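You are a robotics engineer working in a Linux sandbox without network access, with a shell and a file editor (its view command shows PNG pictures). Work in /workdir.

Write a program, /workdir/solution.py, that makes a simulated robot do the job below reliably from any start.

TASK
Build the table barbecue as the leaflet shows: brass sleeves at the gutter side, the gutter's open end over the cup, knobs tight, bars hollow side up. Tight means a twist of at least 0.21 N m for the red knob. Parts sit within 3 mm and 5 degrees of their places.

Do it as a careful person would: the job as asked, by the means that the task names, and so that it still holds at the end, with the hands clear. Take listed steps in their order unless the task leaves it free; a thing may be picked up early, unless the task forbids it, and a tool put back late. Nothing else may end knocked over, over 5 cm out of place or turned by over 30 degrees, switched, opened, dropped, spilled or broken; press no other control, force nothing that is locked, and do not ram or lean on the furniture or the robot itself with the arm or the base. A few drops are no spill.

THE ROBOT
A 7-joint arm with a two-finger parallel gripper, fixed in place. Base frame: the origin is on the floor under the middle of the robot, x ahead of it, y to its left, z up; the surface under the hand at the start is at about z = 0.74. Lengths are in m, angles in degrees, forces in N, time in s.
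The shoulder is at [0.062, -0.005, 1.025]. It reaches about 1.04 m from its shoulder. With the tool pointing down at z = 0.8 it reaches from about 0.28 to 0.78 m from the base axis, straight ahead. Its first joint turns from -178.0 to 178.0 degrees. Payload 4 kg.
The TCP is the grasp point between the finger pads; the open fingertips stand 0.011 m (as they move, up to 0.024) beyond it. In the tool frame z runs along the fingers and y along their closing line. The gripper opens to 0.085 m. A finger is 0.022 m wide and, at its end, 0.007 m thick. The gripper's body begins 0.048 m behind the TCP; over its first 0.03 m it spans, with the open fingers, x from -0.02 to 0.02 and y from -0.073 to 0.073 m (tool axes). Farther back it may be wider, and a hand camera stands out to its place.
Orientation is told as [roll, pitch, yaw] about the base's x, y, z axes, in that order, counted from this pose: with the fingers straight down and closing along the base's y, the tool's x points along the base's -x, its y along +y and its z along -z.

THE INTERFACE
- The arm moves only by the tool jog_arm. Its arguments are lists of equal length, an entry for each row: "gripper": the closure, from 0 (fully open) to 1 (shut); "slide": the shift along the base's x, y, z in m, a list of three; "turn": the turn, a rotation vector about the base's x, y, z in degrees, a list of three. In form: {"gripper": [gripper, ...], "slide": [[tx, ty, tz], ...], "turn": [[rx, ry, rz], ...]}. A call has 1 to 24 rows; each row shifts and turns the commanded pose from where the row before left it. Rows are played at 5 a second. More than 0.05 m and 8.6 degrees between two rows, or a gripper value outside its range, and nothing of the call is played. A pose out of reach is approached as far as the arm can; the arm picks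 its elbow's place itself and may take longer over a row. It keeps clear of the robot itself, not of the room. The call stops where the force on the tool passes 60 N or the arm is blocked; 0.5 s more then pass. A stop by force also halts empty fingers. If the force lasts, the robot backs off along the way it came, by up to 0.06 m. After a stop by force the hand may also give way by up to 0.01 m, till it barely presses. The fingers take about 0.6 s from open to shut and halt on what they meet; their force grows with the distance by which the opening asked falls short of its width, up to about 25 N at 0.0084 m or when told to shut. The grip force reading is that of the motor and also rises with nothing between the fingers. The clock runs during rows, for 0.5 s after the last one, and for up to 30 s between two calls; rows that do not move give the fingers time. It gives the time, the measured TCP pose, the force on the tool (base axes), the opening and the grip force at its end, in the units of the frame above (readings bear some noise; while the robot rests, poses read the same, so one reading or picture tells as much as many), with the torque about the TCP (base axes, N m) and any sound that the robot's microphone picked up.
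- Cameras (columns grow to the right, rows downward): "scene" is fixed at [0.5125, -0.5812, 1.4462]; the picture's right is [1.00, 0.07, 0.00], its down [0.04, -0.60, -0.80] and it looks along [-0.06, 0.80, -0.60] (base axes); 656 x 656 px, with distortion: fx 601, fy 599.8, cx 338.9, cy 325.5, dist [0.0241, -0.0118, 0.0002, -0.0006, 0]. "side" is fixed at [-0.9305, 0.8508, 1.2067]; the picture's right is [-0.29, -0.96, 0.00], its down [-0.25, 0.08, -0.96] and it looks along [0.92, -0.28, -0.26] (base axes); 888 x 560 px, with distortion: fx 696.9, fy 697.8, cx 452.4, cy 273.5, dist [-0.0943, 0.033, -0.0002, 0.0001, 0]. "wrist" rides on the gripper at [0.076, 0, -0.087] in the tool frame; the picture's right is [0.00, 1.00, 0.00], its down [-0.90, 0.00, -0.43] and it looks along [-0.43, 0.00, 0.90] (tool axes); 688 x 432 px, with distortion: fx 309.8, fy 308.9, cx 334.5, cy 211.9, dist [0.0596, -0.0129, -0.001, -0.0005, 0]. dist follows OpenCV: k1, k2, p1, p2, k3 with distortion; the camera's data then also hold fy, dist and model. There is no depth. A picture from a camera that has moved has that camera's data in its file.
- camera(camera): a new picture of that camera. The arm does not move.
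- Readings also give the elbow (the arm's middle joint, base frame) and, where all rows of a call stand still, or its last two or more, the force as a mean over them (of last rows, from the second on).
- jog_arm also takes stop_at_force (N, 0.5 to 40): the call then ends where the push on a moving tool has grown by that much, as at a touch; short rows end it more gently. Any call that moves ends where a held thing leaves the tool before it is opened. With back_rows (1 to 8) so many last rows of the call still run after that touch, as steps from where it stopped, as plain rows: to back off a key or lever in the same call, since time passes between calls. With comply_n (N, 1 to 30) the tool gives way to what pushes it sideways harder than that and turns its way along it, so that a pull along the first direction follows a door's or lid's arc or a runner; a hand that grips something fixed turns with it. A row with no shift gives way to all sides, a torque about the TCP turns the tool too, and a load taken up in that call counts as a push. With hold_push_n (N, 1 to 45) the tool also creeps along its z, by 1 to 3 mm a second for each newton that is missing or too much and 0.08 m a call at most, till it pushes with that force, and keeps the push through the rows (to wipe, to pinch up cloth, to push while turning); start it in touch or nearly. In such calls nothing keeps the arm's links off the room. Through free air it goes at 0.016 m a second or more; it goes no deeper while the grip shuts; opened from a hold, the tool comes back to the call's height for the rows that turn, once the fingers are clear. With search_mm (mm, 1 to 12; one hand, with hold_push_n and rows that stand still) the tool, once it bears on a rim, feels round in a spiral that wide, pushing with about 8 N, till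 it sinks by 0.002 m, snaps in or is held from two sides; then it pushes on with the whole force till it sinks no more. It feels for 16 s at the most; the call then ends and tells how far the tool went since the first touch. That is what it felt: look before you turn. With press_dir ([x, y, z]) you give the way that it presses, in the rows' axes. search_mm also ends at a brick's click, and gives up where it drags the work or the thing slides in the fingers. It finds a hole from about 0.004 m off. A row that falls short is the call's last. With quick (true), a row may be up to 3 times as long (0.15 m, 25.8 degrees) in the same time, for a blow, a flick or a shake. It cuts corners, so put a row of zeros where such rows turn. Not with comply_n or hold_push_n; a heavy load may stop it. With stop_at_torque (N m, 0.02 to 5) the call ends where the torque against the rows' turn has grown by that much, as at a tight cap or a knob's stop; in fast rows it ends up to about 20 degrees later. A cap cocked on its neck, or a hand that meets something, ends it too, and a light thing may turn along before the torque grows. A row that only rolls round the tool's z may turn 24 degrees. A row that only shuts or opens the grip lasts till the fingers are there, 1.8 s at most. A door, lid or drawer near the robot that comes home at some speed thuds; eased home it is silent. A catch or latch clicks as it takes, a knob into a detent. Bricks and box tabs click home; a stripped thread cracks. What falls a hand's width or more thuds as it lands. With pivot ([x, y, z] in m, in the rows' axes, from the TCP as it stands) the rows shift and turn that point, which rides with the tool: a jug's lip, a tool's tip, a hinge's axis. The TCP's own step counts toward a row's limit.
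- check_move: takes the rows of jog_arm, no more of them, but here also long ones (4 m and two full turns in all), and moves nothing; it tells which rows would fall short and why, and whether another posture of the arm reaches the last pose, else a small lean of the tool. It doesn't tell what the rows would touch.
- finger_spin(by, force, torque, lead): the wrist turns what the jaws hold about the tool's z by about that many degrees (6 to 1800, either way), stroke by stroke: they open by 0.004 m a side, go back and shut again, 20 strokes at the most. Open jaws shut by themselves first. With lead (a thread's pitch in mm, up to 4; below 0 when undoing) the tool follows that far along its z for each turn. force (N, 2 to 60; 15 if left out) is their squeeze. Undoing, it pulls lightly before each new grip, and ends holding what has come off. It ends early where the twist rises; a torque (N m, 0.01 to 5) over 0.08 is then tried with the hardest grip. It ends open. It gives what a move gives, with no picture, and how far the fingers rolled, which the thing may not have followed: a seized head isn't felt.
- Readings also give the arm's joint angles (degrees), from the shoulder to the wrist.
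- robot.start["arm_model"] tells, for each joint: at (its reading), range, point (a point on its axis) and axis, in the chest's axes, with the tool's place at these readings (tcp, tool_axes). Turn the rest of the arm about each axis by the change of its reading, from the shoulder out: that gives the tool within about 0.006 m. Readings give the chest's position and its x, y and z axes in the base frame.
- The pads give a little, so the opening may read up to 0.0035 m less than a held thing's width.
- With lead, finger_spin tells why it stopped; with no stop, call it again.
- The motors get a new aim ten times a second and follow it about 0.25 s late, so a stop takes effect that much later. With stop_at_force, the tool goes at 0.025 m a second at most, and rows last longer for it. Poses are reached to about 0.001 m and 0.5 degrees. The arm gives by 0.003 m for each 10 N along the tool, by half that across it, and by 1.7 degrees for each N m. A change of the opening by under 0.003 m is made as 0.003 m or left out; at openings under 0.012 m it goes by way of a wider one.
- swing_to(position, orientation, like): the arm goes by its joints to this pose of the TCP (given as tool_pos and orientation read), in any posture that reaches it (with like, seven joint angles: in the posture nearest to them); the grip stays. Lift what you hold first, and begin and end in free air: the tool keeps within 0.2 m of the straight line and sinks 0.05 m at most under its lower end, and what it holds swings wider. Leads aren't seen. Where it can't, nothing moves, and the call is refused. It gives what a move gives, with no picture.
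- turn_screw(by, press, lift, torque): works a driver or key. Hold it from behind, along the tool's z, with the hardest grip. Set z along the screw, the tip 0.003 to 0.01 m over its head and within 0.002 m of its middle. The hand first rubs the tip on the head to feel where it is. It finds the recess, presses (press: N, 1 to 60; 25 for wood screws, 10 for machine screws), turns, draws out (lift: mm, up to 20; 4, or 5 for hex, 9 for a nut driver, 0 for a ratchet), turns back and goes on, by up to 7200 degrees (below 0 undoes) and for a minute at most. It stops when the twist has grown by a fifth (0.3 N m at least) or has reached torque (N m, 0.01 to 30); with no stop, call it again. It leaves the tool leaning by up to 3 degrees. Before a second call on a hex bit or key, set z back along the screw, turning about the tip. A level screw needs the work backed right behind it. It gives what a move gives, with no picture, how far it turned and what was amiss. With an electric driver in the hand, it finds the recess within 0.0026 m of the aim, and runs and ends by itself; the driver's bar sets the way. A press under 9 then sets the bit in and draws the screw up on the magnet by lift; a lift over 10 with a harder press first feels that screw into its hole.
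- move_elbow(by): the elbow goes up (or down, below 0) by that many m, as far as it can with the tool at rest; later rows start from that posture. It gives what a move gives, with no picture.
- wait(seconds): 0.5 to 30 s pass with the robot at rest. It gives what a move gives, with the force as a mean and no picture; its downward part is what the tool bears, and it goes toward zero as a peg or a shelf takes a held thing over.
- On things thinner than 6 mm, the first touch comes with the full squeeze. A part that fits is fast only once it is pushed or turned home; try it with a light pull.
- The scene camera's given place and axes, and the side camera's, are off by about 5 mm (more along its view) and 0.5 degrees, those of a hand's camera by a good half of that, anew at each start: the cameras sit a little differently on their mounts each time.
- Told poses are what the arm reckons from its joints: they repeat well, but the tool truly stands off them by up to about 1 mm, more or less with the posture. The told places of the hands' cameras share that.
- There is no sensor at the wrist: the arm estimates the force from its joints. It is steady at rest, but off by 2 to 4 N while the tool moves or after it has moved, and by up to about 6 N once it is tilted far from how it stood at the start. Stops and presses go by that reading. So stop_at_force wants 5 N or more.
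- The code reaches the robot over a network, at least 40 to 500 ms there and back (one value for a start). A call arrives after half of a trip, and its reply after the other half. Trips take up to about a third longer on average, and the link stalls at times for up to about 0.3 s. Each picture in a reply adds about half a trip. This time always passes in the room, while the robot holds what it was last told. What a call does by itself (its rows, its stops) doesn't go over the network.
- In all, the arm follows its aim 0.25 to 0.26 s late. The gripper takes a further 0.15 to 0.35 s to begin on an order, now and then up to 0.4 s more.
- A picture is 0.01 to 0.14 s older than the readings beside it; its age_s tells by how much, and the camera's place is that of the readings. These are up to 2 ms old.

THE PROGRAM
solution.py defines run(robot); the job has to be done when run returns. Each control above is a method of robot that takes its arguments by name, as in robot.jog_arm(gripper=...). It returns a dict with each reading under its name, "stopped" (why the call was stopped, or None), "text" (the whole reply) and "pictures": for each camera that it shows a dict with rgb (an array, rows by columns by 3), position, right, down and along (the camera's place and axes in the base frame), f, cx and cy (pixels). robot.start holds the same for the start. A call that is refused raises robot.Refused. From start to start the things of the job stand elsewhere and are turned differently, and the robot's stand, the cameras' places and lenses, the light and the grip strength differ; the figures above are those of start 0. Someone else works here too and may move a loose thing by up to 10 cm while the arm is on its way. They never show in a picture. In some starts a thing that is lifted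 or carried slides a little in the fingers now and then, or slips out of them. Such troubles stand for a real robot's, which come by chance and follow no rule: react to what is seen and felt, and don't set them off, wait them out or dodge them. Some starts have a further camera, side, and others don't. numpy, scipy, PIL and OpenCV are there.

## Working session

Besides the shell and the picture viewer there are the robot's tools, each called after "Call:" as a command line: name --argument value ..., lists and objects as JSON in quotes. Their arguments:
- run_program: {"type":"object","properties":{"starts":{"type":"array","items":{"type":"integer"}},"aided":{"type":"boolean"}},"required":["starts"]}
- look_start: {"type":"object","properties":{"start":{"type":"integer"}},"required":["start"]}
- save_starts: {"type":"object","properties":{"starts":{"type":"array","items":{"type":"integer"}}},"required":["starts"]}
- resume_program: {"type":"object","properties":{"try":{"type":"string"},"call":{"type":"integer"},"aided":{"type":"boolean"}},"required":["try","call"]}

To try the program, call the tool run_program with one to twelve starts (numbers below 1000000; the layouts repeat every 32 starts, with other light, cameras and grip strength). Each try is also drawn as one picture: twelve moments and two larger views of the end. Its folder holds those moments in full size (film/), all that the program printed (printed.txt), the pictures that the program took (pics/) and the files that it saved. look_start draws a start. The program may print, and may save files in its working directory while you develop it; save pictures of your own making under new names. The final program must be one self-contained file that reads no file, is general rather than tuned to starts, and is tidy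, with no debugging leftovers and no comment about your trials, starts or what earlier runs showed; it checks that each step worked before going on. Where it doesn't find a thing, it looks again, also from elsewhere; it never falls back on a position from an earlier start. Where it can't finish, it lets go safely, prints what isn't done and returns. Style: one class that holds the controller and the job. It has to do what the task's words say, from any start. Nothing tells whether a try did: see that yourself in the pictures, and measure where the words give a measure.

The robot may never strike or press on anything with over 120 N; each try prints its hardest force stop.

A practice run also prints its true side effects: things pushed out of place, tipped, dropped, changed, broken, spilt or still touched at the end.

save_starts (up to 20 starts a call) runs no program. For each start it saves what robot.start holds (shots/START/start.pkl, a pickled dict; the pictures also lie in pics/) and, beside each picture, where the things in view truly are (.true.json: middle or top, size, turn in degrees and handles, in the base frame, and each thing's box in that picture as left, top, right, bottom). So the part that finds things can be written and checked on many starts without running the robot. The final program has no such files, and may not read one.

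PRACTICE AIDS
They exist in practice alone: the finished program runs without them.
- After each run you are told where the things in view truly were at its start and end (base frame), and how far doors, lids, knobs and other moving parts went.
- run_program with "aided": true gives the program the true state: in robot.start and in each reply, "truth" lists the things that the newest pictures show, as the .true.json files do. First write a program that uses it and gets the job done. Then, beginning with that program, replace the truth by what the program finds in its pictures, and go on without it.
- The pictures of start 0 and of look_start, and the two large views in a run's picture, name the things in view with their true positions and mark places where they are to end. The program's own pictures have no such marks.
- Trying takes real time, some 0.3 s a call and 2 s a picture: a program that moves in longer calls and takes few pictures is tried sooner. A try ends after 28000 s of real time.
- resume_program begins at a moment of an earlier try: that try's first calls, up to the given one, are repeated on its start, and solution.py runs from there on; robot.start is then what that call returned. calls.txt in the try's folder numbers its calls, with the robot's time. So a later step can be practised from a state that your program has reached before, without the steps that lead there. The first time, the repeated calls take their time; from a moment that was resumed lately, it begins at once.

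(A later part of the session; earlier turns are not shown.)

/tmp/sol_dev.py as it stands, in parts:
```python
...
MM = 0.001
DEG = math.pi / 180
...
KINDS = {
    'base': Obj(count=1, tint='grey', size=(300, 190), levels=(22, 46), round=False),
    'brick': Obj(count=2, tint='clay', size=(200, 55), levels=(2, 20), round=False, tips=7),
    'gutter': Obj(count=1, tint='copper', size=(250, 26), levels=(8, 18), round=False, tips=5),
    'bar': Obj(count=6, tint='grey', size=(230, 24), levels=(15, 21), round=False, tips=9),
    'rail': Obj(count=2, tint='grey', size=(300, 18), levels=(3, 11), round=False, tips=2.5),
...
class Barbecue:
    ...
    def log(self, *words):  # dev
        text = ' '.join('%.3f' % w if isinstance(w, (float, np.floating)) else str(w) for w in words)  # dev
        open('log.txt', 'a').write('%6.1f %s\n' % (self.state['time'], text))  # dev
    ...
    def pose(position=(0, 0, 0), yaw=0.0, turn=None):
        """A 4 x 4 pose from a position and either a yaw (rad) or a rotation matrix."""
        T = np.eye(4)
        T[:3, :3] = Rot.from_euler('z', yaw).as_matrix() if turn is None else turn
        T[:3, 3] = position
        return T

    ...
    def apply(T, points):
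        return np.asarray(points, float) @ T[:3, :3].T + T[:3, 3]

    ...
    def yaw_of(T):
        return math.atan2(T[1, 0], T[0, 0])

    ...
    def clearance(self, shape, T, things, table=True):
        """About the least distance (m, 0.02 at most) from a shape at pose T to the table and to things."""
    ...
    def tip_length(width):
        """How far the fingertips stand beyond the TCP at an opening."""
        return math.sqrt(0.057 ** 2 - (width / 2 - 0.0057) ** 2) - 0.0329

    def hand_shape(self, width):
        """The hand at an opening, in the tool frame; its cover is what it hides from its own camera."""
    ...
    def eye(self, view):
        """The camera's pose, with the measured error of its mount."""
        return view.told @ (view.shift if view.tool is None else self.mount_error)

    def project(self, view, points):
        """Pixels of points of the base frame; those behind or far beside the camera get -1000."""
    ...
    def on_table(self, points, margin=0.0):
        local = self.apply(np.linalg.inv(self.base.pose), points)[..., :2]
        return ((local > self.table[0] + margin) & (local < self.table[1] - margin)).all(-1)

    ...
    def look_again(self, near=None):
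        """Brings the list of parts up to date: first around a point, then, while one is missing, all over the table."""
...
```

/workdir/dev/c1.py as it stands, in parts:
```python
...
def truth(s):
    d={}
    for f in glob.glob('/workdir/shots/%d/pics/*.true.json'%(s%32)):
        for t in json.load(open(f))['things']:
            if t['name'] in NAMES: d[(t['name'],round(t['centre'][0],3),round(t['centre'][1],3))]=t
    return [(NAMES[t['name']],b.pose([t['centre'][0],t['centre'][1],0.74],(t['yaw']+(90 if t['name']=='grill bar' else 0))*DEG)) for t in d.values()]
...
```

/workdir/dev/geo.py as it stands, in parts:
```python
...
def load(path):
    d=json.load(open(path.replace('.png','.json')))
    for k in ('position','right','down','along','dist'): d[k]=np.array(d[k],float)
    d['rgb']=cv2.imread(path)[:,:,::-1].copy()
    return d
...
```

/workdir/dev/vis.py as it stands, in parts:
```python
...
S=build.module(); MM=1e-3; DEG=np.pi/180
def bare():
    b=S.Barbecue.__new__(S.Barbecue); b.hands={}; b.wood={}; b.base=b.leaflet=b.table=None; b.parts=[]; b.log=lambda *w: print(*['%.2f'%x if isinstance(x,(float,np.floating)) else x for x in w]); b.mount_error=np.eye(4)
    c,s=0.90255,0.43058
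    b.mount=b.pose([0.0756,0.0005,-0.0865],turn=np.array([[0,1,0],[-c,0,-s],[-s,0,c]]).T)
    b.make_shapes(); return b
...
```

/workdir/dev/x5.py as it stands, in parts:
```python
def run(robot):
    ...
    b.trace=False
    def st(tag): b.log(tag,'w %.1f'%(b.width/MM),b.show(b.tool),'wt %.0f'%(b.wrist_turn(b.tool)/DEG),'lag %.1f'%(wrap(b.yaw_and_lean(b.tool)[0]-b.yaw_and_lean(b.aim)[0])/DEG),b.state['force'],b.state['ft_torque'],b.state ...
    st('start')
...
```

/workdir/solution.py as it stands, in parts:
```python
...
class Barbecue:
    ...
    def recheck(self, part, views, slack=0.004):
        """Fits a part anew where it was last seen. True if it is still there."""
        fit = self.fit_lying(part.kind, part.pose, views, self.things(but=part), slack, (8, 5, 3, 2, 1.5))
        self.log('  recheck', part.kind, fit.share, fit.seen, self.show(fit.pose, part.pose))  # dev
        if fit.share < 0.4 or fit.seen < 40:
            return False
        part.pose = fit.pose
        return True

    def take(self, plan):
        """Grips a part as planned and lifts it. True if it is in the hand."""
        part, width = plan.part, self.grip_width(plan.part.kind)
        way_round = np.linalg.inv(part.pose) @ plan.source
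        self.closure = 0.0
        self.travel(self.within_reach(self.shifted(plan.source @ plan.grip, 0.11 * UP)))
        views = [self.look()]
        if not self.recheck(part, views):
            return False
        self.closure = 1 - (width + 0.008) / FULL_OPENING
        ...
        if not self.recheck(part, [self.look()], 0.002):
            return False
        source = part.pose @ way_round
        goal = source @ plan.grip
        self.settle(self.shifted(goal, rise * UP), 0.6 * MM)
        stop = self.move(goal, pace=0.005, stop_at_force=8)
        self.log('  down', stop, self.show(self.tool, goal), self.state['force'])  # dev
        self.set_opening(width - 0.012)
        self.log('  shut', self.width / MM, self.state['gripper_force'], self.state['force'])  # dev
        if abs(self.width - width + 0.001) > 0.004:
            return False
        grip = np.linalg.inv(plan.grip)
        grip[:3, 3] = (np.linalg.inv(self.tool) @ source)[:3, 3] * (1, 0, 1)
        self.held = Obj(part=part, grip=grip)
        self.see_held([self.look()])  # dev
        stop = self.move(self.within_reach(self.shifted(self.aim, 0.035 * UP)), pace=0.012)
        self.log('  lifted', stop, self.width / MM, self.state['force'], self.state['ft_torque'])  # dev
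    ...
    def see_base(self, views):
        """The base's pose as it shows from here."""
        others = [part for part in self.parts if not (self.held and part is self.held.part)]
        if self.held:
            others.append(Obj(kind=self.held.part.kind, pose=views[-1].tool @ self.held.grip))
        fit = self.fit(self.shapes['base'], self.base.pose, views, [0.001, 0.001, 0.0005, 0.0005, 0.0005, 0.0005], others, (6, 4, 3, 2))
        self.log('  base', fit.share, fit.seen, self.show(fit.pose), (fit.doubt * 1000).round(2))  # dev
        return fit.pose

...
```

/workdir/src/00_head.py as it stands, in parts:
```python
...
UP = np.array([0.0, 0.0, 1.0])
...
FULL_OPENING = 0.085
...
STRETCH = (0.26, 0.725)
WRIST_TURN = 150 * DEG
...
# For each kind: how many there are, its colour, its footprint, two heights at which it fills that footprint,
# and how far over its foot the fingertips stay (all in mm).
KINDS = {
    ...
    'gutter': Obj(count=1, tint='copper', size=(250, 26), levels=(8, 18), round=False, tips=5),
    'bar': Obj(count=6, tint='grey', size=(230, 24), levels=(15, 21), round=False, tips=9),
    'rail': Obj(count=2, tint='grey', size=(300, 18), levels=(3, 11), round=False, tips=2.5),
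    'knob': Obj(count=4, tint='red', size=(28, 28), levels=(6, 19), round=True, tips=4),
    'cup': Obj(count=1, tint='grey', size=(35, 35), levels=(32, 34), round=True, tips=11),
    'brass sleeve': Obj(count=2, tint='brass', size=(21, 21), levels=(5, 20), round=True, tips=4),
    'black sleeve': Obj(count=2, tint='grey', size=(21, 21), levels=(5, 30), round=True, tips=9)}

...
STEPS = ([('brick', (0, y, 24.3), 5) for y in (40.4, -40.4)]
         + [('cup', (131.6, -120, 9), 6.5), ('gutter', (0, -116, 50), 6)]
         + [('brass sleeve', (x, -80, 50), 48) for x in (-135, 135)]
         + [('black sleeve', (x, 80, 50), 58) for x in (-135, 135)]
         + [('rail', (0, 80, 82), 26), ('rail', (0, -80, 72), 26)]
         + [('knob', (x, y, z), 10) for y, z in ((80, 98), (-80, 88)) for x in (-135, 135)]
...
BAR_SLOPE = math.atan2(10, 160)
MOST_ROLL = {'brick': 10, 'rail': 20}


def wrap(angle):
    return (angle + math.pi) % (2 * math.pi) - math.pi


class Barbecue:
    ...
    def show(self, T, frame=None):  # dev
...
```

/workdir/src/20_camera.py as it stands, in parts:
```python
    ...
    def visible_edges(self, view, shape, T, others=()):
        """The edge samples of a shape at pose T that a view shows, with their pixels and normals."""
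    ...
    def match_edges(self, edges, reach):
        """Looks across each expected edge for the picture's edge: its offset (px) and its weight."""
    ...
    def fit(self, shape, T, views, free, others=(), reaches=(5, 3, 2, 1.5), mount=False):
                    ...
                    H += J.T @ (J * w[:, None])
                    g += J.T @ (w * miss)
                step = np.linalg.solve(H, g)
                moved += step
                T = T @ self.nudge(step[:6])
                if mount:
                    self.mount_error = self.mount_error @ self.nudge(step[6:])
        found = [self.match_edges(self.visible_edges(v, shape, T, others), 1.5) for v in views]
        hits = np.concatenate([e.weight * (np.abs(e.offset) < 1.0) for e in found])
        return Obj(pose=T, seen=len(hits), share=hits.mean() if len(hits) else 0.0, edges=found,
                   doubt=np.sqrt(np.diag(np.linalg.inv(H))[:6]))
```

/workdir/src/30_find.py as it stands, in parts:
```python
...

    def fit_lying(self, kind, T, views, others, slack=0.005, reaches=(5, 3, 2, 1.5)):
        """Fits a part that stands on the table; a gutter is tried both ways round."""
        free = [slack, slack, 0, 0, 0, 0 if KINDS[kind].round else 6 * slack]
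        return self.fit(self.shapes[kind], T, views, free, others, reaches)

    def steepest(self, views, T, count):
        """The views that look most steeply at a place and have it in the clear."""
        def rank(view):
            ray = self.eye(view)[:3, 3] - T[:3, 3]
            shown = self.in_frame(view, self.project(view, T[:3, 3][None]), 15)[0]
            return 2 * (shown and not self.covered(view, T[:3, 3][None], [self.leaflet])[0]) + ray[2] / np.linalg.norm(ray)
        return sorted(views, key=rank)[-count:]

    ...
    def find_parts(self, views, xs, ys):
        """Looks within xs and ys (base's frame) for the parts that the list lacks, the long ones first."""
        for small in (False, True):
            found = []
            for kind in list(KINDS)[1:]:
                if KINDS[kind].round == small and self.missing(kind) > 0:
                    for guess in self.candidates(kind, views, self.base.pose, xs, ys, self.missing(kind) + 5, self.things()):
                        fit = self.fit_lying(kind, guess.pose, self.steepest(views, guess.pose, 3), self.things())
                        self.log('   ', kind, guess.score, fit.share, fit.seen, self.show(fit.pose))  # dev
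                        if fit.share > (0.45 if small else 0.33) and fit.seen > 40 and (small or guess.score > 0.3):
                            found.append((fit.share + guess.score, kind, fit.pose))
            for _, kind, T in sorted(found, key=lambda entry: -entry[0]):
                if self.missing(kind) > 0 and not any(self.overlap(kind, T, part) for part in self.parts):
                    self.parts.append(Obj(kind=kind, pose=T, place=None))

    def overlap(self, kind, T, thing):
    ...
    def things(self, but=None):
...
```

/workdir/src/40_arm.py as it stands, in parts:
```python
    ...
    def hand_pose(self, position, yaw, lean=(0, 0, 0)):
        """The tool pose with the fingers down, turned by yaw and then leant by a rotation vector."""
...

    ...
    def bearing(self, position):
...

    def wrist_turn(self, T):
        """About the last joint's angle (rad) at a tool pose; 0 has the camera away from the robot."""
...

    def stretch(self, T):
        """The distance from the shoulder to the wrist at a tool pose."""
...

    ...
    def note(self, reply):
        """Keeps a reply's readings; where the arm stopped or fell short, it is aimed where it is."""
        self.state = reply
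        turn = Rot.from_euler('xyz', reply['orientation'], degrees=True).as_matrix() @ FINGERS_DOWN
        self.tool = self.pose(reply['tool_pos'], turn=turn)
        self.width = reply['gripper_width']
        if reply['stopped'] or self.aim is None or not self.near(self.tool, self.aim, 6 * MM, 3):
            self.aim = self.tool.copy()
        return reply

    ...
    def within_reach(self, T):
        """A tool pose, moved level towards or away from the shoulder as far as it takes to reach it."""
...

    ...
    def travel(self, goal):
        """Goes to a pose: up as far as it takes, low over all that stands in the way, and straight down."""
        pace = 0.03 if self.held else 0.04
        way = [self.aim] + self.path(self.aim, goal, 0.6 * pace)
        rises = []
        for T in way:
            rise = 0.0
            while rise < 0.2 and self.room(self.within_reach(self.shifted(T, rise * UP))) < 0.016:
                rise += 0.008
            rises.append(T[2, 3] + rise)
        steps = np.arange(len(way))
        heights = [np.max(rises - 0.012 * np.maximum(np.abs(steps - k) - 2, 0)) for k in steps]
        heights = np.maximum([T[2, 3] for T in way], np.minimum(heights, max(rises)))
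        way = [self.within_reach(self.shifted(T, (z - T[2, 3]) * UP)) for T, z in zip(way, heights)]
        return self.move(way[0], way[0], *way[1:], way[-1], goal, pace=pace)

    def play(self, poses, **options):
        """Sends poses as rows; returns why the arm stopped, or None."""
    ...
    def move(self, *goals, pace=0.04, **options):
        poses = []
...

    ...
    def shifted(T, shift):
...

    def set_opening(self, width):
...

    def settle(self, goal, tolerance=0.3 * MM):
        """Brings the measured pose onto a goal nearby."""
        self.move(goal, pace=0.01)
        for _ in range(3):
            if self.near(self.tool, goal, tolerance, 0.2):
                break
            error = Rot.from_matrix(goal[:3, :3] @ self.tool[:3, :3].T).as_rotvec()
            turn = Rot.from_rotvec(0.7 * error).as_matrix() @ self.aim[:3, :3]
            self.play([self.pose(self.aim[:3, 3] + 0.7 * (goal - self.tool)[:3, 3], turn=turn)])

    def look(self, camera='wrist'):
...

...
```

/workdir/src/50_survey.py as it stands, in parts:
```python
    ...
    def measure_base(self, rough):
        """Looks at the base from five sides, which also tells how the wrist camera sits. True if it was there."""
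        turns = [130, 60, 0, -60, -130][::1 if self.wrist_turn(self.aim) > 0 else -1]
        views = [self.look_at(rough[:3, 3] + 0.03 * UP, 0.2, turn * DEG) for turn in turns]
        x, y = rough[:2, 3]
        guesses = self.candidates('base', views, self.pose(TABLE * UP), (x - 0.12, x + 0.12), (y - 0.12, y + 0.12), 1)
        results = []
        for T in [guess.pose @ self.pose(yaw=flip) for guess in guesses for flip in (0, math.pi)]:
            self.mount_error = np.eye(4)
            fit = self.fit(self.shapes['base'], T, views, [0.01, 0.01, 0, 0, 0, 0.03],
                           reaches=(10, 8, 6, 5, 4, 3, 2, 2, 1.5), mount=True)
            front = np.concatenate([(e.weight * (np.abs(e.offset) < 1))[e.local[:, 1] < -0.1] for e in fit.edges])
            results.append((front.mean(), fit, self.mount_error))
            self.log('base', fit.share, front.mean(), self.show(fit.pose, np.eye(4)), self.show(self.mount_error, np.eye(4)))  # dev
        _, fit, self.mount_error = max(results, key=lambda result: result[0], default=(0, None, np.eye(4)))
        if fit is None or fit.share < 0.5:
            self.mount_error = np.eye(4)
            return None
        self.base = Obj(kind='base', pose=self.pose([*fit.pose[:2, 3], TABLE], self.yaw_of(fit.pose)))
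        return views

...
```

```bash
cd /workdir; python - <<'E'
p='src/20_camera.py'; s=open(p).read()
s=s.replace("""        hits = np.concatenate([e.weight * (np.abs(e.offset) < 1.0) for e in found])
        return Obj(pose=T, seen=len(hits), share=hits.mean() if len(hits) else 0.0, edges=found,
                   doubt=np.sqrt(np.diag(np.linalg.inv(H))[:6]))
""","""        hits = np.concatenate([e.weight * (np.abs(e.offset) < 1.0) for e in found])
        return Obj(pose=T, seen=len(hits), share=hits.mean() if len(hits) else 0.0, hits=hits,
                   local=np.vstack([e.local for e in found]))

    def ends_match(self, kind, T, views, others=()):
        \"\"\"How well the edges that run across a long part at pose T suit the views; 0 where none shows.\"\"\"
        shape = self.shapes[kind]
        across = np.abs(shape.tangents[:, 0]) < 0.5
        ends = Obj(solids=shape.solids, rods=[], points=shape.points[across], tangents=shape.tangents[across],
                   lines=shape.lines[across])
        found = [self.match_edges(self.visible_edges(view, ends, T, others), 2) for view in views]
        return sum((e.weight * np.exp(-e.offset ** 2) - 0.3).sum() for e in found)

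    def fit_part(self, kind, T, views, free, others=(), reaches=(8, 5, 3, 2, 1.5), slide=0.0):
        \"\"\"Fits a part. A long one is also tried up to slide (m) along itself; a round one keeps its yaw.\"\"\"
        shape = self.shapes[kind]
        if kind == 'knob':
            fit = max((self.fit(shape, T @ self.pose(yaw=yaw * DEG), views, [*free[:5], 0.2], others, reaches)
                       for yaw in (0, 10, 20)), key=lambda fit: fit.share)
            fit.pose = fit.pose @ self.pose(yaw=-self.yaw_of(np.linalg.inv(T) @ fit.pose))
            return fit
        if KINDS[kind].round:
            return self.fit(shape, T, views, [*free[:5], 0], others, reaches)
        if slide:
            T = self.fit(shape, T, views, [0, *free[1:]], others, reaches).pose
            shifts = np.arange(-slide, slide + 0.1 * MM, MM)
            scores = [self.ends_match(kind, T @ self.pose([x, 0, 0]), views, others) - 2 * abs(x) / slide for x in shifts]
            T, reaches = T @ self.pose([shifts[np.argmax(scores)], 0, 0]), reaches[-3:]
        return self.fit(shape, T, views, free, others, reaches)
""")
open(p,'w').write(s)
p='src/50_survey.py'; s=open(p).read()
s=s.replace("""            front = np.concatenate([(e.weight * (np.abs(e.offset) < 1))[e.local[:, 1] < -0.1] for e in fit.edges])
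""","""            front = fit.hits[fit.local[:, 1] < -0.1]
""")
open(p,'w').write(s)
p='src/30_find.py'; s=open(p).read()
a=s.index("    def fit_lying"); e=s.index("    def steepest")
s=s[:a]+'''    def fit_lying(self, kind, T, views, others, slack=0.005, reaches=(5, 3, 2, 1.5), slide=0.0):
        """Fits a part that rests on something level."""
        return self.fit_part(kind, T, views, [slack, slack, 0, 0, 0, 6 * slack], others, reaches, slide)

    def gutter_way(self, T, views, others):
        """The gutter's pose, turned end for end if its open end shows on the other side."""
        ways = [self.fit_lying('gutter', T @ self.pose(yaw=yaw), views, others, 0.002, (3, 2, 1.5)).pose for yaw in (0, math.pi)]
        self.log('   gutter way', [round(self.ends_match('gutter', way, views, others), 1) for way in ways])  # dev
        return max(ways, key=lambda way: self.ends_match('gutter', way, views, others))

'''+s[e:]
s=s.replace("""                    self.parts.append(Obj(kind=kind, pose=T, place=None))
""","""                    T = self.gutter_way(T, views, self.things()) if kind == 'gutter' else T
                    self.parts.append(Obj(kind=kind, pose=T, place=None))
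""")
open(p,'w').write(s)
E
cat dev/c3.py
```

```text
from c1 import *
import time
bases=pickle.load(open('/workdir/v/bases.pkl','rb'))
for s in (2,9,13,27):
    b=bare(); t0=time.time()
    V=[wv(b,f) for f in sorted(glob.glob('/workdir/runs/009_start%d/pics/*wrist.png'%s))[1:]]
    sc=wv(b,sorted(glob.glob('/workdir/runs/009_start%d/pics/*scene.png'%s))[0])
    C=b.candidates('base',V[6:],bases[s]@b.pose([0,0,0.74-bases[s][2,3]]),(-.05,.05),(-.05,.05),1)
    T=C[0].pose; T=b.pose([*T[:2,3],0.74],b.yaw_of(T))
    f=b.fit(b.shapes['base'],T,V[6:]+[V[2],V[5]],[.01,.01,.001,.001,.001,.03],reaches=(8,6,5,4,3,2,2,1.5),mount=True)
    b.base=S.Obj(kind='base',pose=f.pose)
    b.measure_table(V); b.find_leaflet(sc,V); print(s,b.table.ravel(),time.time()-t0)
    L=[]; b.log=lambda *w: L.append(w)
    b.find_parts(V,*b.table.T); tr=truth(s)
    for k in list(S.KINDS)[1:]:
        print('  ',k,' '.join('%.2f/%.2f/%d'%w[2:5] for w in L if w[1]==k),'|',[round(min([np.linalg.norm(P[:2,3]-p.pose[:2,3]) for kk,P in tr if kk==k]+[1])*1000,1) for p in b.parts if p.kind==k])
    print(time.time()-t0)
```

```bash
cd /workdir/dev; sed -i "s/    for k in list(S.KINDS)\[1:\]:/    print([w for w in L if 'way' in w[0]],[round(b.yaw_of(P)\/DEG) for k,P in tr if k=='gutter'],[round(b.yaw_of(p.pose)\/DEG) for p in b.parts if p.kind=='gutter'])\n    for k in list(S.KINDS)[1:]:/" c3.py; python c3.py
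```

```text
leaflet 0.90 [74.3 166.5 -0.3 | -4.49 -0.08 5.26] 0.72 371 [76.8 165.3 -0.2 | -4.25 -0.06 5.77]
2 [-0.5975 -0.32    0.5975  0.2725] 5.713161945343018
[('   gutter way', [np.float64(96.8), np.float64(16.0)])] [-39] [-39]
   brick 0.74/0.87/608 0.73/0.82/622 0.31/0.04/628 0.28/0.06/736 0.25/0.07/556 0.18/0.04/634 0.18/0.07/561 | [np.float64(0.4), np.float64(1.8)]
   gutter 0.49/0.67/1286 0.18/0.17/1346 0.18/0.14/1208 0.18/0.26/1645 0.13/0.13/1523 | [np.float64(0.8)]
   bar 0.88/0.87/826 0.84/0.89/1100 0.81/0.74/1831 0.74/0.74/1618 0.72/0.46/1104 0.72/0.55/814 0.69/0.91/1149 0.65/0.83/2031 0.39/0.30/1542 0.37/0.27/929 0.37/0.35/823 | [np.float64(0.9), np.float64(1.4), np.float64(1.5), np.float64(1.4), np.float64(1.1), np.float64(1.0)]
   rail 0.93/0.83/519 0.90/0.84/697 0.61/0.28/519 0.47/0.19/1203 0.46/0.39/417 0.43/0.31/722 0.42/0.15/1148 | [np.float64(0.8), np.float64(1.1)]
   knob 0.75/0.74/289 0.59/0.62/441 0.49/0.69/431 0.46/0.63/373 | [1000, 1000, 1000, 1000]
   cup 0.85/0.70/374 0.46/0.15/429 0.44/0.20/423 0.44/0.04/248 0.43/0.02/166 0.42/0.09/438 | [np.float64(0.9)]
   brass sleeve 0.59/0.91/347 0.32/0.90/349 | [np.float64(0.9), np.float64(0.7)]
   black sleeve 0.80/0.93/340 0.78/0.97/324 0.58/0.29/320 0.14/0.06/256 0.14/0.14/257 0.13/0.09/352 0.13/0.13/309 | [np.float64(0.9), np.float64(0.5)]
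21.23947763442993
leaflet 0.59 [-44.3 165.3 0.0 | -0.83 0.01 4.68] 0.73 417 [-52.9 161.4 0.1 | -1.38 0.02 5.12]
9 [-0.5975 -0.32    0.5975  0.3175] 6.849620819091797
[('   gutter way', [np.float64(13.3), np.float64(54.3)])] [-95] [-95]
   brick 0.78/0.72/606 0.75/0.81/677 0.34/0.13/598 0.31/0.10/619 0.26/0.05/646 0.24/0.04/641 0.20/0.05/477 | [np.float64(1.6), np.float64(1.8)]
   gutter 0.62/0.65/1292 0.18/0.14/1389 0.17/0.16/1349 0.17/0.15/1358 0.13/0.12/1290 0.13/0.11/1140 | [np.float64(1.3)]
   bar 0.88/0.41/1139 0.81/0.75/1954 0.78/0.75/1964 0.75/0.39/1199 0.73/0.73/1848 0.71/0.54/824 0.69/0.70/1914 0.66/0.79/1938 0.39/0.36/823 0.38/0.04/1598 0.38/0.30/1938 | [np.float64(1.1), np.float64(1.4), np.float64(1.0), np.float64(1.6), np.float64(1.2), np.float64(0.9)]
   rail 0.95/0.77/519 0.86/0.80/593 0.54/0.23/691 0.48/0.24/956 0.45/0.18/1123 0.42/0.26/1289 0.42/0.23/1143 | [np.float64(1.2), np.float64(1.8)]
   knob 0.60/0.62/419 0.59/0.62/442 0.54/0.64/443 0.54/0.66/442 | [1000, 1000, 1000, 1000]
   cup 0.88/0.73/446 0.59/0.09/166 0.56/0.02/166 0.49/0.09/166 0.47/0.09/164 0.43/0.14/438 | [np.float64(0.5)]
   brass sleeve 0.56/0.84/348 0.52/0.91/349 | [np.float64(1.7), np.float64(1.7)]
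   black sleeve 0.82/0.91/354 0.77/0.96/385 0.60/0.20/129 0.47/0.21/128 0.39/0.27/375 0.29/0.13/129 0.27/0.19/128 | [np.float64(1.4), np.float64(0.8)]
22.955509185791016
leaflet 0.86 [-68.3 167.1 -0.3 | -1.75 0.01 -6.85] 0.69 345 [-91.1 147.5 0.4 | -1.44 -0.02 -7.41]
13 [-0.5975 -0.32    0.5975  0.31  ] 5.607640504837036
[('   gutter way', [np.float64(-16.2), np.float64(89.1)])] [-48] [-48]
   brick 0.87/0.82/552 0.79/0.88/672 0.31/0.15/714 0.30/0.08/604 0.28/0.10/468 0.22/0.08/362 0.20/0.05/661 | [np.float64(0.9), np.float64(1.7)]
   gutter 0.54/0.70/1325 0.20/0.16/1275 0.19/0.22/1655 0.18/0.15/1405 0.13/0.15/1649 0.13/0.10/1211 | [np.float64(1.0)]
   bar 0.89/0.55/811 0.79/0.65/2201 0.79/0.90/1130 0.78/0.72/2021 0.76/0.45/1207 0.74/0.59/812 0.73/0.76/1869 0.68/0.87/1900 0.39/0.30/1111 0.36/0.54/532 0.36/0.18/1648 | [np.float64(1.4), np.float64(1.1), np.float64(0.7), np.float64(0.9), np.float64(0.9), np.float64(1.8)]
   rail 0.95/0.83/514 0.92/0.85/576 0.53/0.19/1392 0.53/0.21/530 0.50/0.25/1213 0.45/0.43/694 0.43/0.25/1329 | [np.float64(0.2), np.float64(0.5)]
   knob 0.63/0.64/375 0.59/0.58/416 0.58/0.60/444 0.56/0.62/447 | [1000, 1000, 1000, 1000]
   cup 0.74/0.74/277 0.45/0.14/486 0.45/0.14/130 0.44/0.07/166 0.42/0.06/398 0.41/0.08/406 | [np.float64(1.4)]
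   brass sleeve 0.74/0.86/317 0.54/0.91/347 | [np.float64(0.2), np.float64(0.7)]
   black sleeve 0.81/0.95/384 0.72/0.98/270 0.28/0.17/116 0.15/0.09/324 0.14/0.04/299 | [np.float64(0.8), np.float64(0.2)]
19.768325805664062
leaflet 0.61 [-77.9 145.2 0.4 | -2.96 0.24 0.22] 0.57 327 [-82.5 131.3 1.1 | -2.94 0.17 -1.08]
27 [-0.5975 -0.32    0.6     0.27  ] 5.298806667327881
[('   gutter way', [np.float64(6.1), np.float64(55.4)])] [-47] [-47]
   brick 0.67/0.82/576 0.59/0.72/683 0.26/0.18/703 0.25/0.03/664 0.17/0.04/466 0.14/0.05/666 | [np.float64(0.9), np.float64(0.1)]
   gutter 0.55/0.70/1320 0.18/0.12/1269 0.17/0.12/1403 0.16/0.18/1407 | [np.float64(0.2)]
   bar 0.89/0.43/1043 0.83/0.76/1786 0.75/0.30/988 0.74/0.56/1690 0.70/0.70/2062 0.69/0.84/2359 0.68/0.69/1988 0.56/0.24/826 0.53/0.12/1319 0.37/0.13/1173 0.36/0.19/834 | [np.float64(0.1), np.float64(0.9), np.float64(0.3), np.float64(0.8), np.float64(2.3), np.float64(0.9)]
   rail 0.96/0.77/644 0.58/0.15/742 0.57/0.77/519 0.51/0.21/1263 0.45/0.21/1052 0.44/0.20/1121 0.41/0.27/1180 | [np.float64(0.1), np.float64(0.9)]
   knob 0.65/0.55/411 0.57/0.56/448 0.56/0.56/435 0.41/0.63/407 | [1000, 1000, 1000, 1000]
   cup 0.84/0.65/450 0.54/0.09/153 0.52/0.05/334 0.50/0.01/166 0.48/0.20/363 0.46/0.09/229 | [np.float64(1.0)]
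   brass sleeve 0.62/0.88/324 0.59/0.83/232 | [np.float64(0.2), np.float64(1.0)]
   black sleeve 0.78/0.94/288 0.71/0.97/385 0.68/0.07/150 0.57/0.09/178 0.56/0.12/313 0.54/0.06/252 0.53/0.07/322 | [np.float64(0.2), np.float64(0.4)]
19.135284423828125
```

```bash
cd /workdir; python - <<'E'
p='src/40_arm.py'; s=open(p).read()
s=s.replace("not self.near(self.tool, self.aim, 6 * MM, 3):","not self.near(self.tool, self.aim, 12 * MM, 4):")
s=s.replace("""        pace = 0.03 if self.held else 0.04
""","""        pace = 0.03 if self.held else 0.04
        if not self.near(self.tool, self.aim, 2 * MM, 1):
            self.aim = self.tool.copy()
""")
s=s.replace("""    def settle(self, goal, tolerance=0.3 * MM):
        \"\"\"Brings the measured pose onto a goal nearby.\"\"\"
        self.move(goal, pace=0.01)
""","""    def settle(self, goal, tolerance=0.3 * MM, offset=(0, 0, 0)):
        \"\"\"Brings the measured pose onto a goal nearby, aiming at first by an offset beside it.\"\"\"
        self.move(self.shifted(goal, offset), pace=0.01)
""")
open(p,'w').write(s)
p='src/00_head.py'; s=open(p).read()
s=s.replace("""# and how far over its foot the fingertips stay (all in mm).""","""# how far over its foot the fingertips stay (all in mm), and the pitch of the hand that suits it (degrees).""")
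for k,pt in (('tips=7',20),('tips=5',20),('tips=9),\n    \'rail',20),('tips=2.5',10),('tips=4),\n    \'cup',10),('tips=11',10),('tips=4),\n    \'black',10),('tips=9)}',10)):
    head=k.split(')')[0]
    assert k in s,k
    s=s.replace(k,head+', pitch=%d'%pt+k[len(head):],1)
s=s.replace("""MOST_ROLL = {'brick': 10, 'rail': 20}
""","""MOST_ROLL = {'brick': 10, 'rail': 20}
THREAD_PITCH = 1.25 * MM
THREAD_LENGTH = 8 * MM
""")
open(p,'w').write(s)
E
cat > src/60_plan.py <<'E'
    # ------------------------------------------------------------------ planning

    @staticmethod
    def grip_width(kind):
        return KINDS[kind].size[1] * MM

    def grip_pose(self, kind, pitch):
        """The tool in a part's frame: the camera towards +x, and the fingers pitched that way."""
        height = KINDS[kind].tips * MM + 0.011 * abs(math.sin(pitch))
        tips = [(self.shapes[kind].high[2] - height) / 2 * math.tan(pitch), 0, height]
        return self.hand_pose(tips, math.pi, (0, -pitch, 0)) @ self.pose([0, 0, -self.tip_length(self.grip_width(kind))])

    def turnings(self, kind, T):
        """The poses at which a part looks as it does at T."""
        yaws = np.arange(0, 360, 15) if KINDS[kind].round else (0,) if kind == 'gutter' else (0, 180)
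        return [T @ self.pose(yaw=yaw * DEG) for yaw in yaws]

    def strain(self, T, rise):
        """How awkward a tool pose, and the one that lies rise (m) over it, are for the arm; inf out of reach."""
        stretches = [self.stretch(T), self.stretch(self.shifted(T, rise * UP))]
        turn = abs(self.wrist_turn(T))
        if min(stretches) < STRETCH[0] or max(stretches) > STRETCH[1] or turn > WRIST_TURN:
            return math.inf
        inward = -T[:2, 2] @ (T[:2, 3] - self.shoulder[:2]) / np.linalg.norm(T[:2, 3] - self.shoulder[:2])
        if inward > 0.12 + max(0, 0.55 - max(stretches)) * 2.5:
            return math.inf
        return (max(0, max(stretches) - 0.69) / 0.03 + max(0, 0.32 - min(stretches)) / 0.06
                + 0.2 * (turn / WRIST_TURN) ** 2 + max(0, turn - 120 * DEG))

    def crowding(self, hand, T, things):
        """A cost for how near the hand at T comes to things; inf where it touches one, or the table."""
        if self.clearance(hand, T, []) < MM or self.clearance(hand, T, [self.leaflet], table=False) < 0.015:
            return math.inf
        room = self.clearance(hand, T, things, table=False)
        return max(0, 1 - room / 0.008) ** 2 if room > 0 else math.inf

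    def best_hold(self, kind, poses, grip, rise, things, spare):
        """Of poses of a part, the one that the hand can best hold with a grip: (cost, pose)."""
        hand = self.hand_shape(self.grip_width(kind) + spare)
        best = (math.inf, None)
        for cost, T in sorted(((self.strain(T @ grip, rise), T) for T in poses), key=lambda entry: entry[0]):
            if cost >= best[0]:
                break
            best = min(best, (cost + self.crowding(hand, T @ grip, things), T), key=lambda entry: entry[0])
        return best

    def stroke(self, foot, grip, things):
        """The best clockwise stroke of the hand about an upright knob: its cost, first yaw and length (rad)."""
        hand, step = self.hand_shape(self.grip_width('knob') + 0.012), 10 * DEG
        yaws = self.bearing(foot) + np.arange(13, -14, -1) * step
        tools = [self.pose(foot, yaw) @ grip for yaw in yaws]
        free = [self.strain(T, 0.015) < 1.0 and self.crowding(hand, T, things) < math.inf for T in tools]
        options = [((18 - n) / 9 + abs(k + n / 2 - 13) / 50, yaws[k], n * step)
                   for n in range(5, 19) for k in range(len(yaws) - n) if all(free[k:k + n + 1])]
        return min(options, default=(math.inf, 0.0, 0.0))

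    def place_pose(self, kind, place):
        """A place of the leaflet, in the base's frame."""
        turn = Rot.from_euler('yz', [-BAR_SLOPE, math.pi / 2]) if kind == 'bar' else Rot.identity()
        return self.pose(np.array(place) * MM, turn=turn.as_matrix())

    def rolled(self, kind, T, roll):
        """A pose, tipped about its front lower edge by roll (rad) so that its top comes towards the gutter's side."""
        turn = Rot.from_rotvec(roll * self.base.pose[:3, 0]).as_matrix() @ T[:3, :3]
        return self.pose(T[:3, 3] + self.grip_width(kind) / 2 * math.sin(roll) * UP, turn=turn)

    def best_release(self, step, grip, things):
        """The best pose in which to bring a part to a step's place with a grip: (cost, pose, roll)."""
        place = self.base.pose @ step.local
        if step.kind == 'knob' and step.listed:
            cost, yaw, _ = self.stroke(place[:3, 3] + THREAD_LENGTH * UP, grip, things)
            return cost, self.pose(place[:3, 3], yaw), 0.0
        best = (math.inf, None, 0.0)
        for roll in np.arange(MOST_ROLL.get(step.kind, 0) * step.listed + 1) * DEG:
            if roll / (3 * DEG) < best[0]:
                poses = [self.rolled(step.kind, T, roll) for T in self.turnings(step.kind, place)]
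                cost, goal = self.best_hold(step.kind, poses, grip, step.entry + 0.008, things, 0.006)
                best = min(best, (cost + roll / (3 * DEG), goal, roll), key=lambda entry: entry[0])
        return best

    def plan(self, part, step):
        """The best way to take a part and to bring it to a step's place with one grip, or None."""
        kind, things = part.kind, self.things(but=part)
        best = Obj(cost=math.inf)
        for pitch in sorted(range(0, 46, 5), key=lambda pitch: abs(pitch - KINDS[kind].pitch)):
            for way in (0, math.pi) if kind == 'gutter' else (0,):
                grip = self.pose(yaw=way) @ self.grip_pose(kind, pitch * DEG)
                cost, source = self.best_hold(kind, self.turnings(kind, part.pose), grip, 0.03, things, 0.008)
                cost += abs(pitch - KINDS[kind].pitch) / 40
                if cost < best.cost:
                    more, goal, roll = self.best_release(step, grip, things)
                    if cost + more < best.cost:
                        best = Obj(cost=cost + more, part=part, step=step, grip=grip, roll=roll,
                                   pitch=pitch,  # dev
                                   way_round=np.linalg.inv(part.pose) @ source, goal=np.linalg.inv(self.base.pose) @ goal)
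        return best if best.cost < math.inf else None

    def free_spots(self, part):
        """Steps that would put a part on a free piece of the table within easy reach, the nearest first."""
        kind, things = part.kind, self.things(but=part)
        spots = [self.pose([x, y, 0], yaw * DEG) for x in np.arange(-0.5, 0.51, 0.025) for y in np.arange(-0.3, 0.11, 0.025)
                 for yaw in ((0,) if KINDS[kind].round else range(0, 360 if kind == 'gutter' else 180, 30))]

        def effort(local):
            at = (self.base.pose @ local)[:3, 3]
            return 3 * abs(np.linalg.norm((at - self.shoulder)[:2]) - 0.52) + np.linalg.norm(at - part.pose[:3, 3])

        for local in sorted(spots, key=effort):
            T = self.base.pose @ local
            if (self.on_table(self.apply(T, self.shapes[kind].skin), 0.025).all()
                    and self.clearance(self.shapes[kind], T, things, table=False) > 0.019):
                yield Obj(kind=kind, local=local, entry=0.002, listed=False)

    def plan_halfway(self, part, step):
        """A plan that puts a part down where it can be gripped better for a step, or None."""
        for _, spot in zip(range(12), self.free_spots(part)):
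            plan = self.plan(part, spot)
            if plan:
                lying, part.pose = part.pose, self.base.pose @ spot.local
                onward = self.plan(part, step)
                part.pose = lying
                if onward:
                    return plan
        return None

E
cat > src/70_handle.py <<'E'
    # ------------------------------------------------------------------ taking and placing

    def recheck(self, part, view, slack, slide=0.0):
        """Fits a part anew where it was last seen. True if it is still there."""
        others = self.things(but=part)
        fit = self.fit_lying(part.kind, part.pose, [view], others, slack, (8, 5, 3, 2, 1.5), slide)
        self.log('  recheck', fit.share, fit.seen, self.show(fit.pose, part.pose), '' if KINDS[part.kind].round else self.ends_match(part.kind, fit.pose, [view], others))  # dev
        if fit.share < 0.35 or fit.seen < 40:
            return False
        part.pose = fit.pose
        return True

    def holding(self):
        return abs(self.width - self.grip_width(self.held.part.kind) + 0.0005) < 0.003

    def take(self, plan):
        """Grips a part as planned and lifts it. True if it is in the hand."""
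        part, width = plan.part, self.grip_width(plan.part.kind)

        def tool_for(rise):
            return self.shifted(part.pose @ plan.way_round @ plan.grip, rise * UP)

        self.closure = 0.0
        self.travel(self.within_reach(tool_for(0.11)))
        if not self.recheck(part, self.look(), 0.004, 0.012):
            return False
        self.closure = 1 - (width + 0.008) / FULL_OPENING
        rise = self.shapes[part.kind].high[2] - KINDS[part.kind].tips * MM + 0.008
        self.move(tool_for(rise), pace=0.025)
        if not self.recheck(part, self.look(), 0.002):
            return False
        self.settle(tool_for(rise), 0.6 * MM, (self.aim - self.tool)[:3, 3])
        gap = self.lower(tool_for(0), 0.0)
        self.log('  down', gap / MM, self.show(self.tool, tool_for(0)), self.state['force'])  # dev
        if gap > 0.003:
            return False
        self.set_opening(width - 0.012)
        self.log('  shut', self.width / MM, self.state['gripper_force'], self.state['force'])  # dev
        part.pose = part.pose @ plan.way_round
        grip = np.linalg.inv(plan.grip)
        grip[:3, 3] = (np.linalg.inv(self.tool) @ part.pose)[:3, 3] * (1, 0, 1)
        self.held = Obj(part=part, grip=grip)
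        if not self.holding():
            self.let_go()
            return False
        if KINDS[part.kind].round:
            part.pose = self.tool @ grip
            self.recheck(part, self.look(), 0.002)
            grip[:3, 3] = (np.linalg.inv(self.tool) @ part.pose)[:3, 3] * (1, 0, 1)
        stop = self.move(self.within_reach(self.shifted(self.aim, 0.03 * UP)), pace=0.012)
        self.log('  lifted', stop, self.width / MM, self.state['force'], self.state['ft_torque'])  # dev
        self.see_held(self.look())  # dev
        return self.holding()

    def lower(self, goal, past):
        """Goes straight down till the tool is past (m) under a goal's height, or bears. Returns how far over it it is."""
        for _ in range(4):
            height = self.tool[2, 3]
            if height - goal[2, 3] < 0.5 * MM - past:
                break
            stop = self.move(self.shifted(self.aim, (goal[2, 3] - past - height) * UP), pace=0.003, stop_at_force=8)
            if not stop or self.tool[2, 3] > min(height - 0.7 * MM, goal[2, 3] + past) and self.tool[2, 3] > height - 0.7 * MM:
                break
        return self.tool[2, 3] - goal[2, 3]

    def see_held(self, view):
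        """Checks how the part sits in the hand, and follows a slide. False if it is gone."""
        if not self.holding():
            return False
        kind, T = self.held.part.kind, view.tool @ self.held.grip
        free = [0.002, 0.002, 0.002, 0.01, 0.01, 0] if KINDS[kind].round else [0.002, 0.0004, 0.002, 0.005, 0.04, 0.004]
        fit = max((self.fit_part(kind, self.shifted(T, -drop * UP), [view], free, (), (10, 6, 4, 3, 2), 0.008)
                   for drop in (0, 0.004, 0.008)), key=lambda fit: fit.share)
        before, after = (self.project(view, self.apply(P, fit.local)) for P in (T, fit.pose))
        moved = np.linalg.norm(after - before, axis=1).mean() if fit.seen else 0.0
        self.log('  held', fit.share, fit.seen, self.show(fit.pose, T), 'px', moved, '' if KINDS[kind].round else self.ends_match(kind, fit.pose, [view]))  # dev
        if moved > 2.5 and fit.share > 0.3:
            self.held.grip = np.linalg.inv(view.tool) @ fit.pose
        return True

    def see_base(self, views):
        """The base's pose as it shows from here."""
        others = [part for part in self.parts if not (self.held and part is self.held.part)]
        if self.held:
            others.append(Obj(kind=self.held.part.kind, pose=views[-1].tool @ self.held.grip))
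        fit = self.fit(self.shapes['base'], self.base.pose, views, [0.001, 0.001, 0.0005, 0.0005, 0.0005, 0.001], others, (6, 4, 3, 2))
        self.log('  base', fit.share, fit.seen, self.show(fit.pose))  # dev
        return fit.pose

    def bring(self, plan):
        """Carries the held part to just over its place. Returns the base's pose as seen there; None if the part is gone."""
        step, base = plan.step, self.base.pose
        stop = self.travel(self.within_reach(self.tool_at(plan, base, step.entry + 0.02)))
        self.log('  carried', stop, self.width / MM)  # dev
        for last in (False, True):
            view = self.look()
            if not self.see_held(view):
                return None
            base = self.see_base([view]) if step.listed else base
            goal = self.tool_at(plan, base, step.entry + (0.004 if last else 0.008))
            self.settle(goal, 0.3 * MM if last else 1.0, (self.aim - self.tool)[:3, 3])
        self.log('  over', self.show(self.tool @ self.held.grip, base @ plan.goal), self.state['force'])  # dev
        return base

    def tool_at(self, plan, base, rise):
        """The tool pose that has the held part rise (m) over its planned goal."""
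        return self.shifted(base @ plan.goal, rise * UP) @ np.linalg.inv(self.held.grip)

    def feel_in(self):
        """Feels round for the hole or the post under the held part."""
        self.play([self.aim] * 2, hold_push_n=8, search_mm=3.5, press_dir=[0, 0, -1])
        self.log('  felt', self.state['text'][-260:].replace('\n', ' | '))  # dev
        self.aim = self.tool.copy()

    def put(self, plan):
        """Brings the held part to its place and sets it in. True if it is in."""
        step = plan.step
        rest = 0.0
        if step.kind == 'knob' and step.listed:
            rest = THREAD_LENGTH
        elif step.kind == 'rail' and plan.roll > 5 * DEG:
            rest = step.entry - (9.3 * math.cos(plan.roll) - 7.6) / math.sin(plan.roll) * MM - 9 * MM * math.sin(plan.roll)
        on_post = step.listed and step.entry > 0.0095
        for _ in range(3):
            base = self.bring(plan)
            if base is None:
                return False
            gap = self.lower(self.tool_at(plan, base, rest), 0.0 if rest and plan.roll else 0.0025)
            self.log('  set', gap / MM, self.show(self.tool @ self.held.grip, base @ plan.goal), self.state['force'], self.state['stopped'])  # dev
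            if gap > 0.002 and on_post and self.see_held(self.look()):
                if self.tool[2, 3] - self.tool_at(plan, base, rest)[2, 3] > 0.002:
                    self.feel_in()
                gap = self.lower(self.tool_at(plan, base, rest), 0.0 if rest and plan.roll else 0.0025)
                self.log('  set', gap / MM, self.show(self.tool @ self.held.grip, base @ plan.goal), self.state['force'], self.state['stopped'])  # dev
            if not self.holding():
                return False
            if gap < 0.002 or step.kind == 'knob':
                self.local_base = base
                return True
            self.move(self.tool_at(plan, base, step.entry + 0.012), pace=0.01)
        return False

    def let_go(self, spare=0.006):
        """Opens a little, and draws the hand up and away."""
        if self.held:
            self.set_opening(max(self.width, self.grip_width(self.held.part.kind)) + spare)
        self.held = None
        self.move(self.within_reach(self.shifted(self.aim, 0.035 * UP)), pace=0.015)
        self.closure = 0.0
        self.move(self.within_reach(self.shifted(self.aim, 0.065 * UP)))

    def inspect(self, part, views):
        """Measures a placed part against its place."""
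        base = self.see_base(views)
        want = base @ np.linalg.inv(self.base.pose) @ part.pose
        fit = self.fit_part(part.kind, want, views, [0.002, 0.002, 0.001, 0.02, 0.01, 0.01], self.things(but=part), slide=0.01)
        self.log('  placed', fit.share, fit.seen, self.show(fit.pose, want), '' if KINDS[part.kind].round else self.ends_match(part.kind, fit.pose, views, self.things(but=part)))  # dev
        return True

    # ------------------------------------------------------------------ knobs

    def turn_knob(self, foot, grip, yaw, length, offset):
        """One clockwise stroke with the grip shut. Returns how far (rad) it went, and why it stopped."""
        n = math.ceil(length / (8.4 * DEG))
        sink = THREAD_PITCH * length / (2 * math.pi) * UP
        poses = [self.pose(foot + offset - t * sink, yaw - t * length) @ grip for t in np.arange(n + 1) / n]
        self.closure = 1 - 0.016 / FULL_OPENING
        stop = self.play(poses, stop_at_torque=0.2)
        reached = self.yaw_of(self.tool @ np.linalg.inv(grip))
        turned = wrap(yaw - length / 2 - reached) + length / 2
        self.log('  stroke %.0f' % (turned / DEG), 'w %.1f' % (self.width / MM), self.show(self.tool @ np.linalg.inv(grip)), self.state['force'], self.state['ft_torque'], stop)  # dev
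        return turned, stop

    def screw(self, plan):
        """Turns the knob, which the hand holds on its post, till it is tight. True if it is."""
        part, things = plan.part, self.things(but=plan.part)
        seat = (self.local_base @ plan.goal)[:3, 3]
        grip = np.linalg.inv(self.held.grip)
        held = self.tool @ self.held.grip
        _, _, length = self.stroke(seat + THREAD_LENGTH * UP, plan.grip, things)
        self.turn_knob(held[:3, 3], grip, self.yaw_of(held), length, (self.aim - self.tool)[:3, 3])
        self.let_go(0.012)
        part.pose = self.pose(seat + (THREAD_LENGTH - THREAD_PITCH * length / (2 * math.pi)) * UP)
        view = self.look()
        fit = self.fit_part('knob', part.pose, [view], [0.001, 0.001, 0.003, 0.01, 0.01, 0], things)
        self.log('  started', fit.share, self.show(fit.pose, self.see_base([view]) @ plan.step.local))  # dev
        grips = [self.grip_pose('knob', pitch * DEG) for pitch in range(0, 46, 5)]
        (_, yaw, length), grip = min(((self.stroke(seat, grip, things), grip) for grip in grips), key=lambda entry: entry[0][0])
        foot, offset = part.pose[:3, 3].copy(), np.zeros(3)
        self.closure = 1 - 0.04 / FULL_OPENING
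        self.travel(self.within_reach(self.pose(foot + 0.03 * UP, yaw) @ grip))
        for k in range(int(9 * 2 * math.pi / length)):
            start = self.pose(foot, yaw) @ grip
            self.settle(start, 0.5 * MM, offset)
            offset = (self.aim - start)[:3, 3]
            self.log('  at', (offset / MM).round(1), self.state['force'])  # dev
            if k % 4 == 0:  # dev
                view = self.look()  # dev
                fit = self.fit_part('knob', self.pose(foot), [view], [0.001, 0.001, 0.002, 0.01, 0.01, 0], things)  # dev
                self.log('  knob', fit.share, self.show(fit.pose, self.pose(foot)), self.show(fit.pose))  # dev
            turned, stop = self.turn_knob(foot, grip, yaw, length, offset)
            foot[2] = max(seat[2], foot[2] - THREAD_PITCH * turned / (2 * math.pi))
            if stop:
                break
            self.closure = 1 - 0.04 / FULL_OPENING
            n = math.ceil(turned / (8.4 * DEG))
            self.play([self.pose(foot + offset, yaw - t * turned) @ grip for t in np.arange(n, -1, -1) / n])
        self.last = Obj(foot=foot, grip=grip, yaw=yaw - turned, offset=offset)  # dev
        return True

    # ------------------------------------------------------------------ the job

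    def install(self, step):
        """Does one step of the leaflet. True if its part is in place."""
        for _ in range(5):
            loose = [part for part in self.parts if part.kind == step.kind and part.place is None]
            plan = min(filter(None, (self.plan(part, step) for part in loose)), key=lambda plan: plan.cost, default=None)
            plan = plan or next(filter(None, (self.plan_halfway(part, step) for part in loose)), None)
            if plan is None:
                self.log('NO PLAN', step.kind, len(loose))  # dev
                self.look_again()
                continue
            part = plan.part
            self.log('STEP', step.kind, self.show(plan.goal, np.eye(4)), 'pitch', plan.pitch, 'roll', round(plan.roll / DEG), 'cost', plan.cost, 'from', self.show(part.pose))  # dev
            if not (self.take(plan) and self.put(plan)):
                self.log('FAILED', self.width / MM, self.state['stopped'])  # dev
                near = (self.tool if self.held else part.pose)[:3, 3]
                if self.held: self.look(); self.look('scene')  # dev
                self.let_go()
                self.look_again(near)
                continue
            if step.kind == 'knob' and plan.step.listed:
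                self.screw(plan)
                if self.probe: return True  # dev
                self.set_opening(0.04)
            self.let_go(0.006 + 0.04 * math.sin(plan.roll))
            part.pose = self.base.pose @ plan.step.local
            if plan.step.listed:
                part.place = step
                self.inspect(part, [self.look()])
                return True
        return False

    probe = False  # dev

    def steps(self):
        return [Obj(kind=kind, local=self.place_pose(kind, place), entry=entry * MM, listed=True) for kind, place, entry in STEPS]

E
cat > dev/p1.py <<'E'
from c1 import *
import time
bases=pickle.load(open('/workdir/v/bases.pkl','rb'))
def world(s):
    b=bare(); b.shoulder=np.array([0.06,0,1.025]); b.held=None
    T=bases[s]; b.base=S.Obj(kind='base',pose=b.pose([*T[:2,3],0.74],(-90 if s==9 else -45)*DEG))
    b.leaflet=S.Obj(kind='leaflet',pose=b.base.pose@b.pose([-.03,.13,0]))
    b.table=np.array([[-.6,-.32],[.6,.3]])
    b.parts=[S.Obj(kind=k,pose=P,place=None) for k,P in truth(s)]
    for x,y in ((.25,0.02),(-.1,-.27),(0,-.3),(.1,-.28)): b.parts.append(S.Obj(kind='knob',pose=b.base.pose@b.pose([x,y,0]),place=None))
    return b
if __name__=='__main__':
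  for s in map(int,sys.argv[1:]):
    b=world(s); out=[]; t0=time.time()
    for step in b.steps():
        k=step.kind
        L=[p for p in b.parts if p.kind==k and p.place is None]
        plans=[q for q in (b.plan(p,step) for p in L) if q]
        if not L: out.append(k[:2]+'?'); continue
        if not plans:
            p=L[0]; q=b.plan_halfway(p,step); out.append(k[:2]+('-X' if not q else '-half%d'%q.pitch+b.show(q.goal,np.eye(4))[:14]))
        else:
            q=min(plans,key=lambda q:q.cost); p=q.part; out.append('%s%d%s'%(k[:2],q.pitch,'r%d'%round(q.roll/DEG) if q.roll else ''))
            if k=='knob': out[-1]+='/%d'%round(b.stroke((b.base.pose@step.local)[:3,3],q.grip,b.things(but=p))[2]/DEG)
        p.place=step; p.pose=b.base.pose@step.local
    print(s,' '.join(out),round(time.time()-t0),flush=True)
E
cd dev; (python p1.py 1 3 8 9 > /tmp/a.txt 2>&1 &) ; python p1.py 17 27 31 7; sleep 5; cat /tmp/a.txt
```

```text
17 br20 br20 cu15 gu20 br10 br10 bl15 bl25 ra15r8 ra-X kn20/120 kn30/100 kn10/180 kn10/180 ba20 ba20 ba20 ba20 ba20 ba20 9
27 br20 br20 cu15 gu20 br10 br10 bl10 bl10 ra10 ra-X kn10/180 kn10/120 kn10/180 kn10/180 ba20 ba20 ba20 ba20 ba20 ba20 7
31 br15r7 br20 cu10 gu20 br10 br10 bl25 bl25 ra10r16 ra45 kn35/100 kn35/100 kn10/180 kn10/180 ba20 ba20 ba20 ba20 ba20 ba45 7
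7 br15r6 br20 cu15 gu20 br10 br10 bl25 bl25 ra10r15 ra30 kn30/100 kn25/80 kn10/180 kn10/180 ba20 ba20 ba20 ba20 ba20 ba20 9
1 br20 br20 cu10 gu20 br10 br0 bl10 bl10 ra10 ra10 kn10/180 kn10/180 kn10/180 kn20/180 ba20 ba20 ba20 ba20 ba20 ba20 8
3 br20r5 br20 cu30 gu20 br10 br10 bl25 bl25 ra10r14 ra-X kn30/100 kn35/100 kn10/180 kn10/180 ba20 ba20 ba20 ba20 ba20 ba20 9
8 br20r5 br20 cu10 gu20 br10 br10 bl30 bl20 ra10r14 ra15 kn30/80 kn25/100 kn10/180 kn10/180 ba20 ba20 ba20 ba20 ba20 ba45 7
9 br20 br20 cu10 gu20 br20 br10 bl10 bl15 ra10 ra-X kn10/180 kn10/180 kn15/180 kn15/180 ba20 ba20 ba20 ba20 ba15 ba15 8
```

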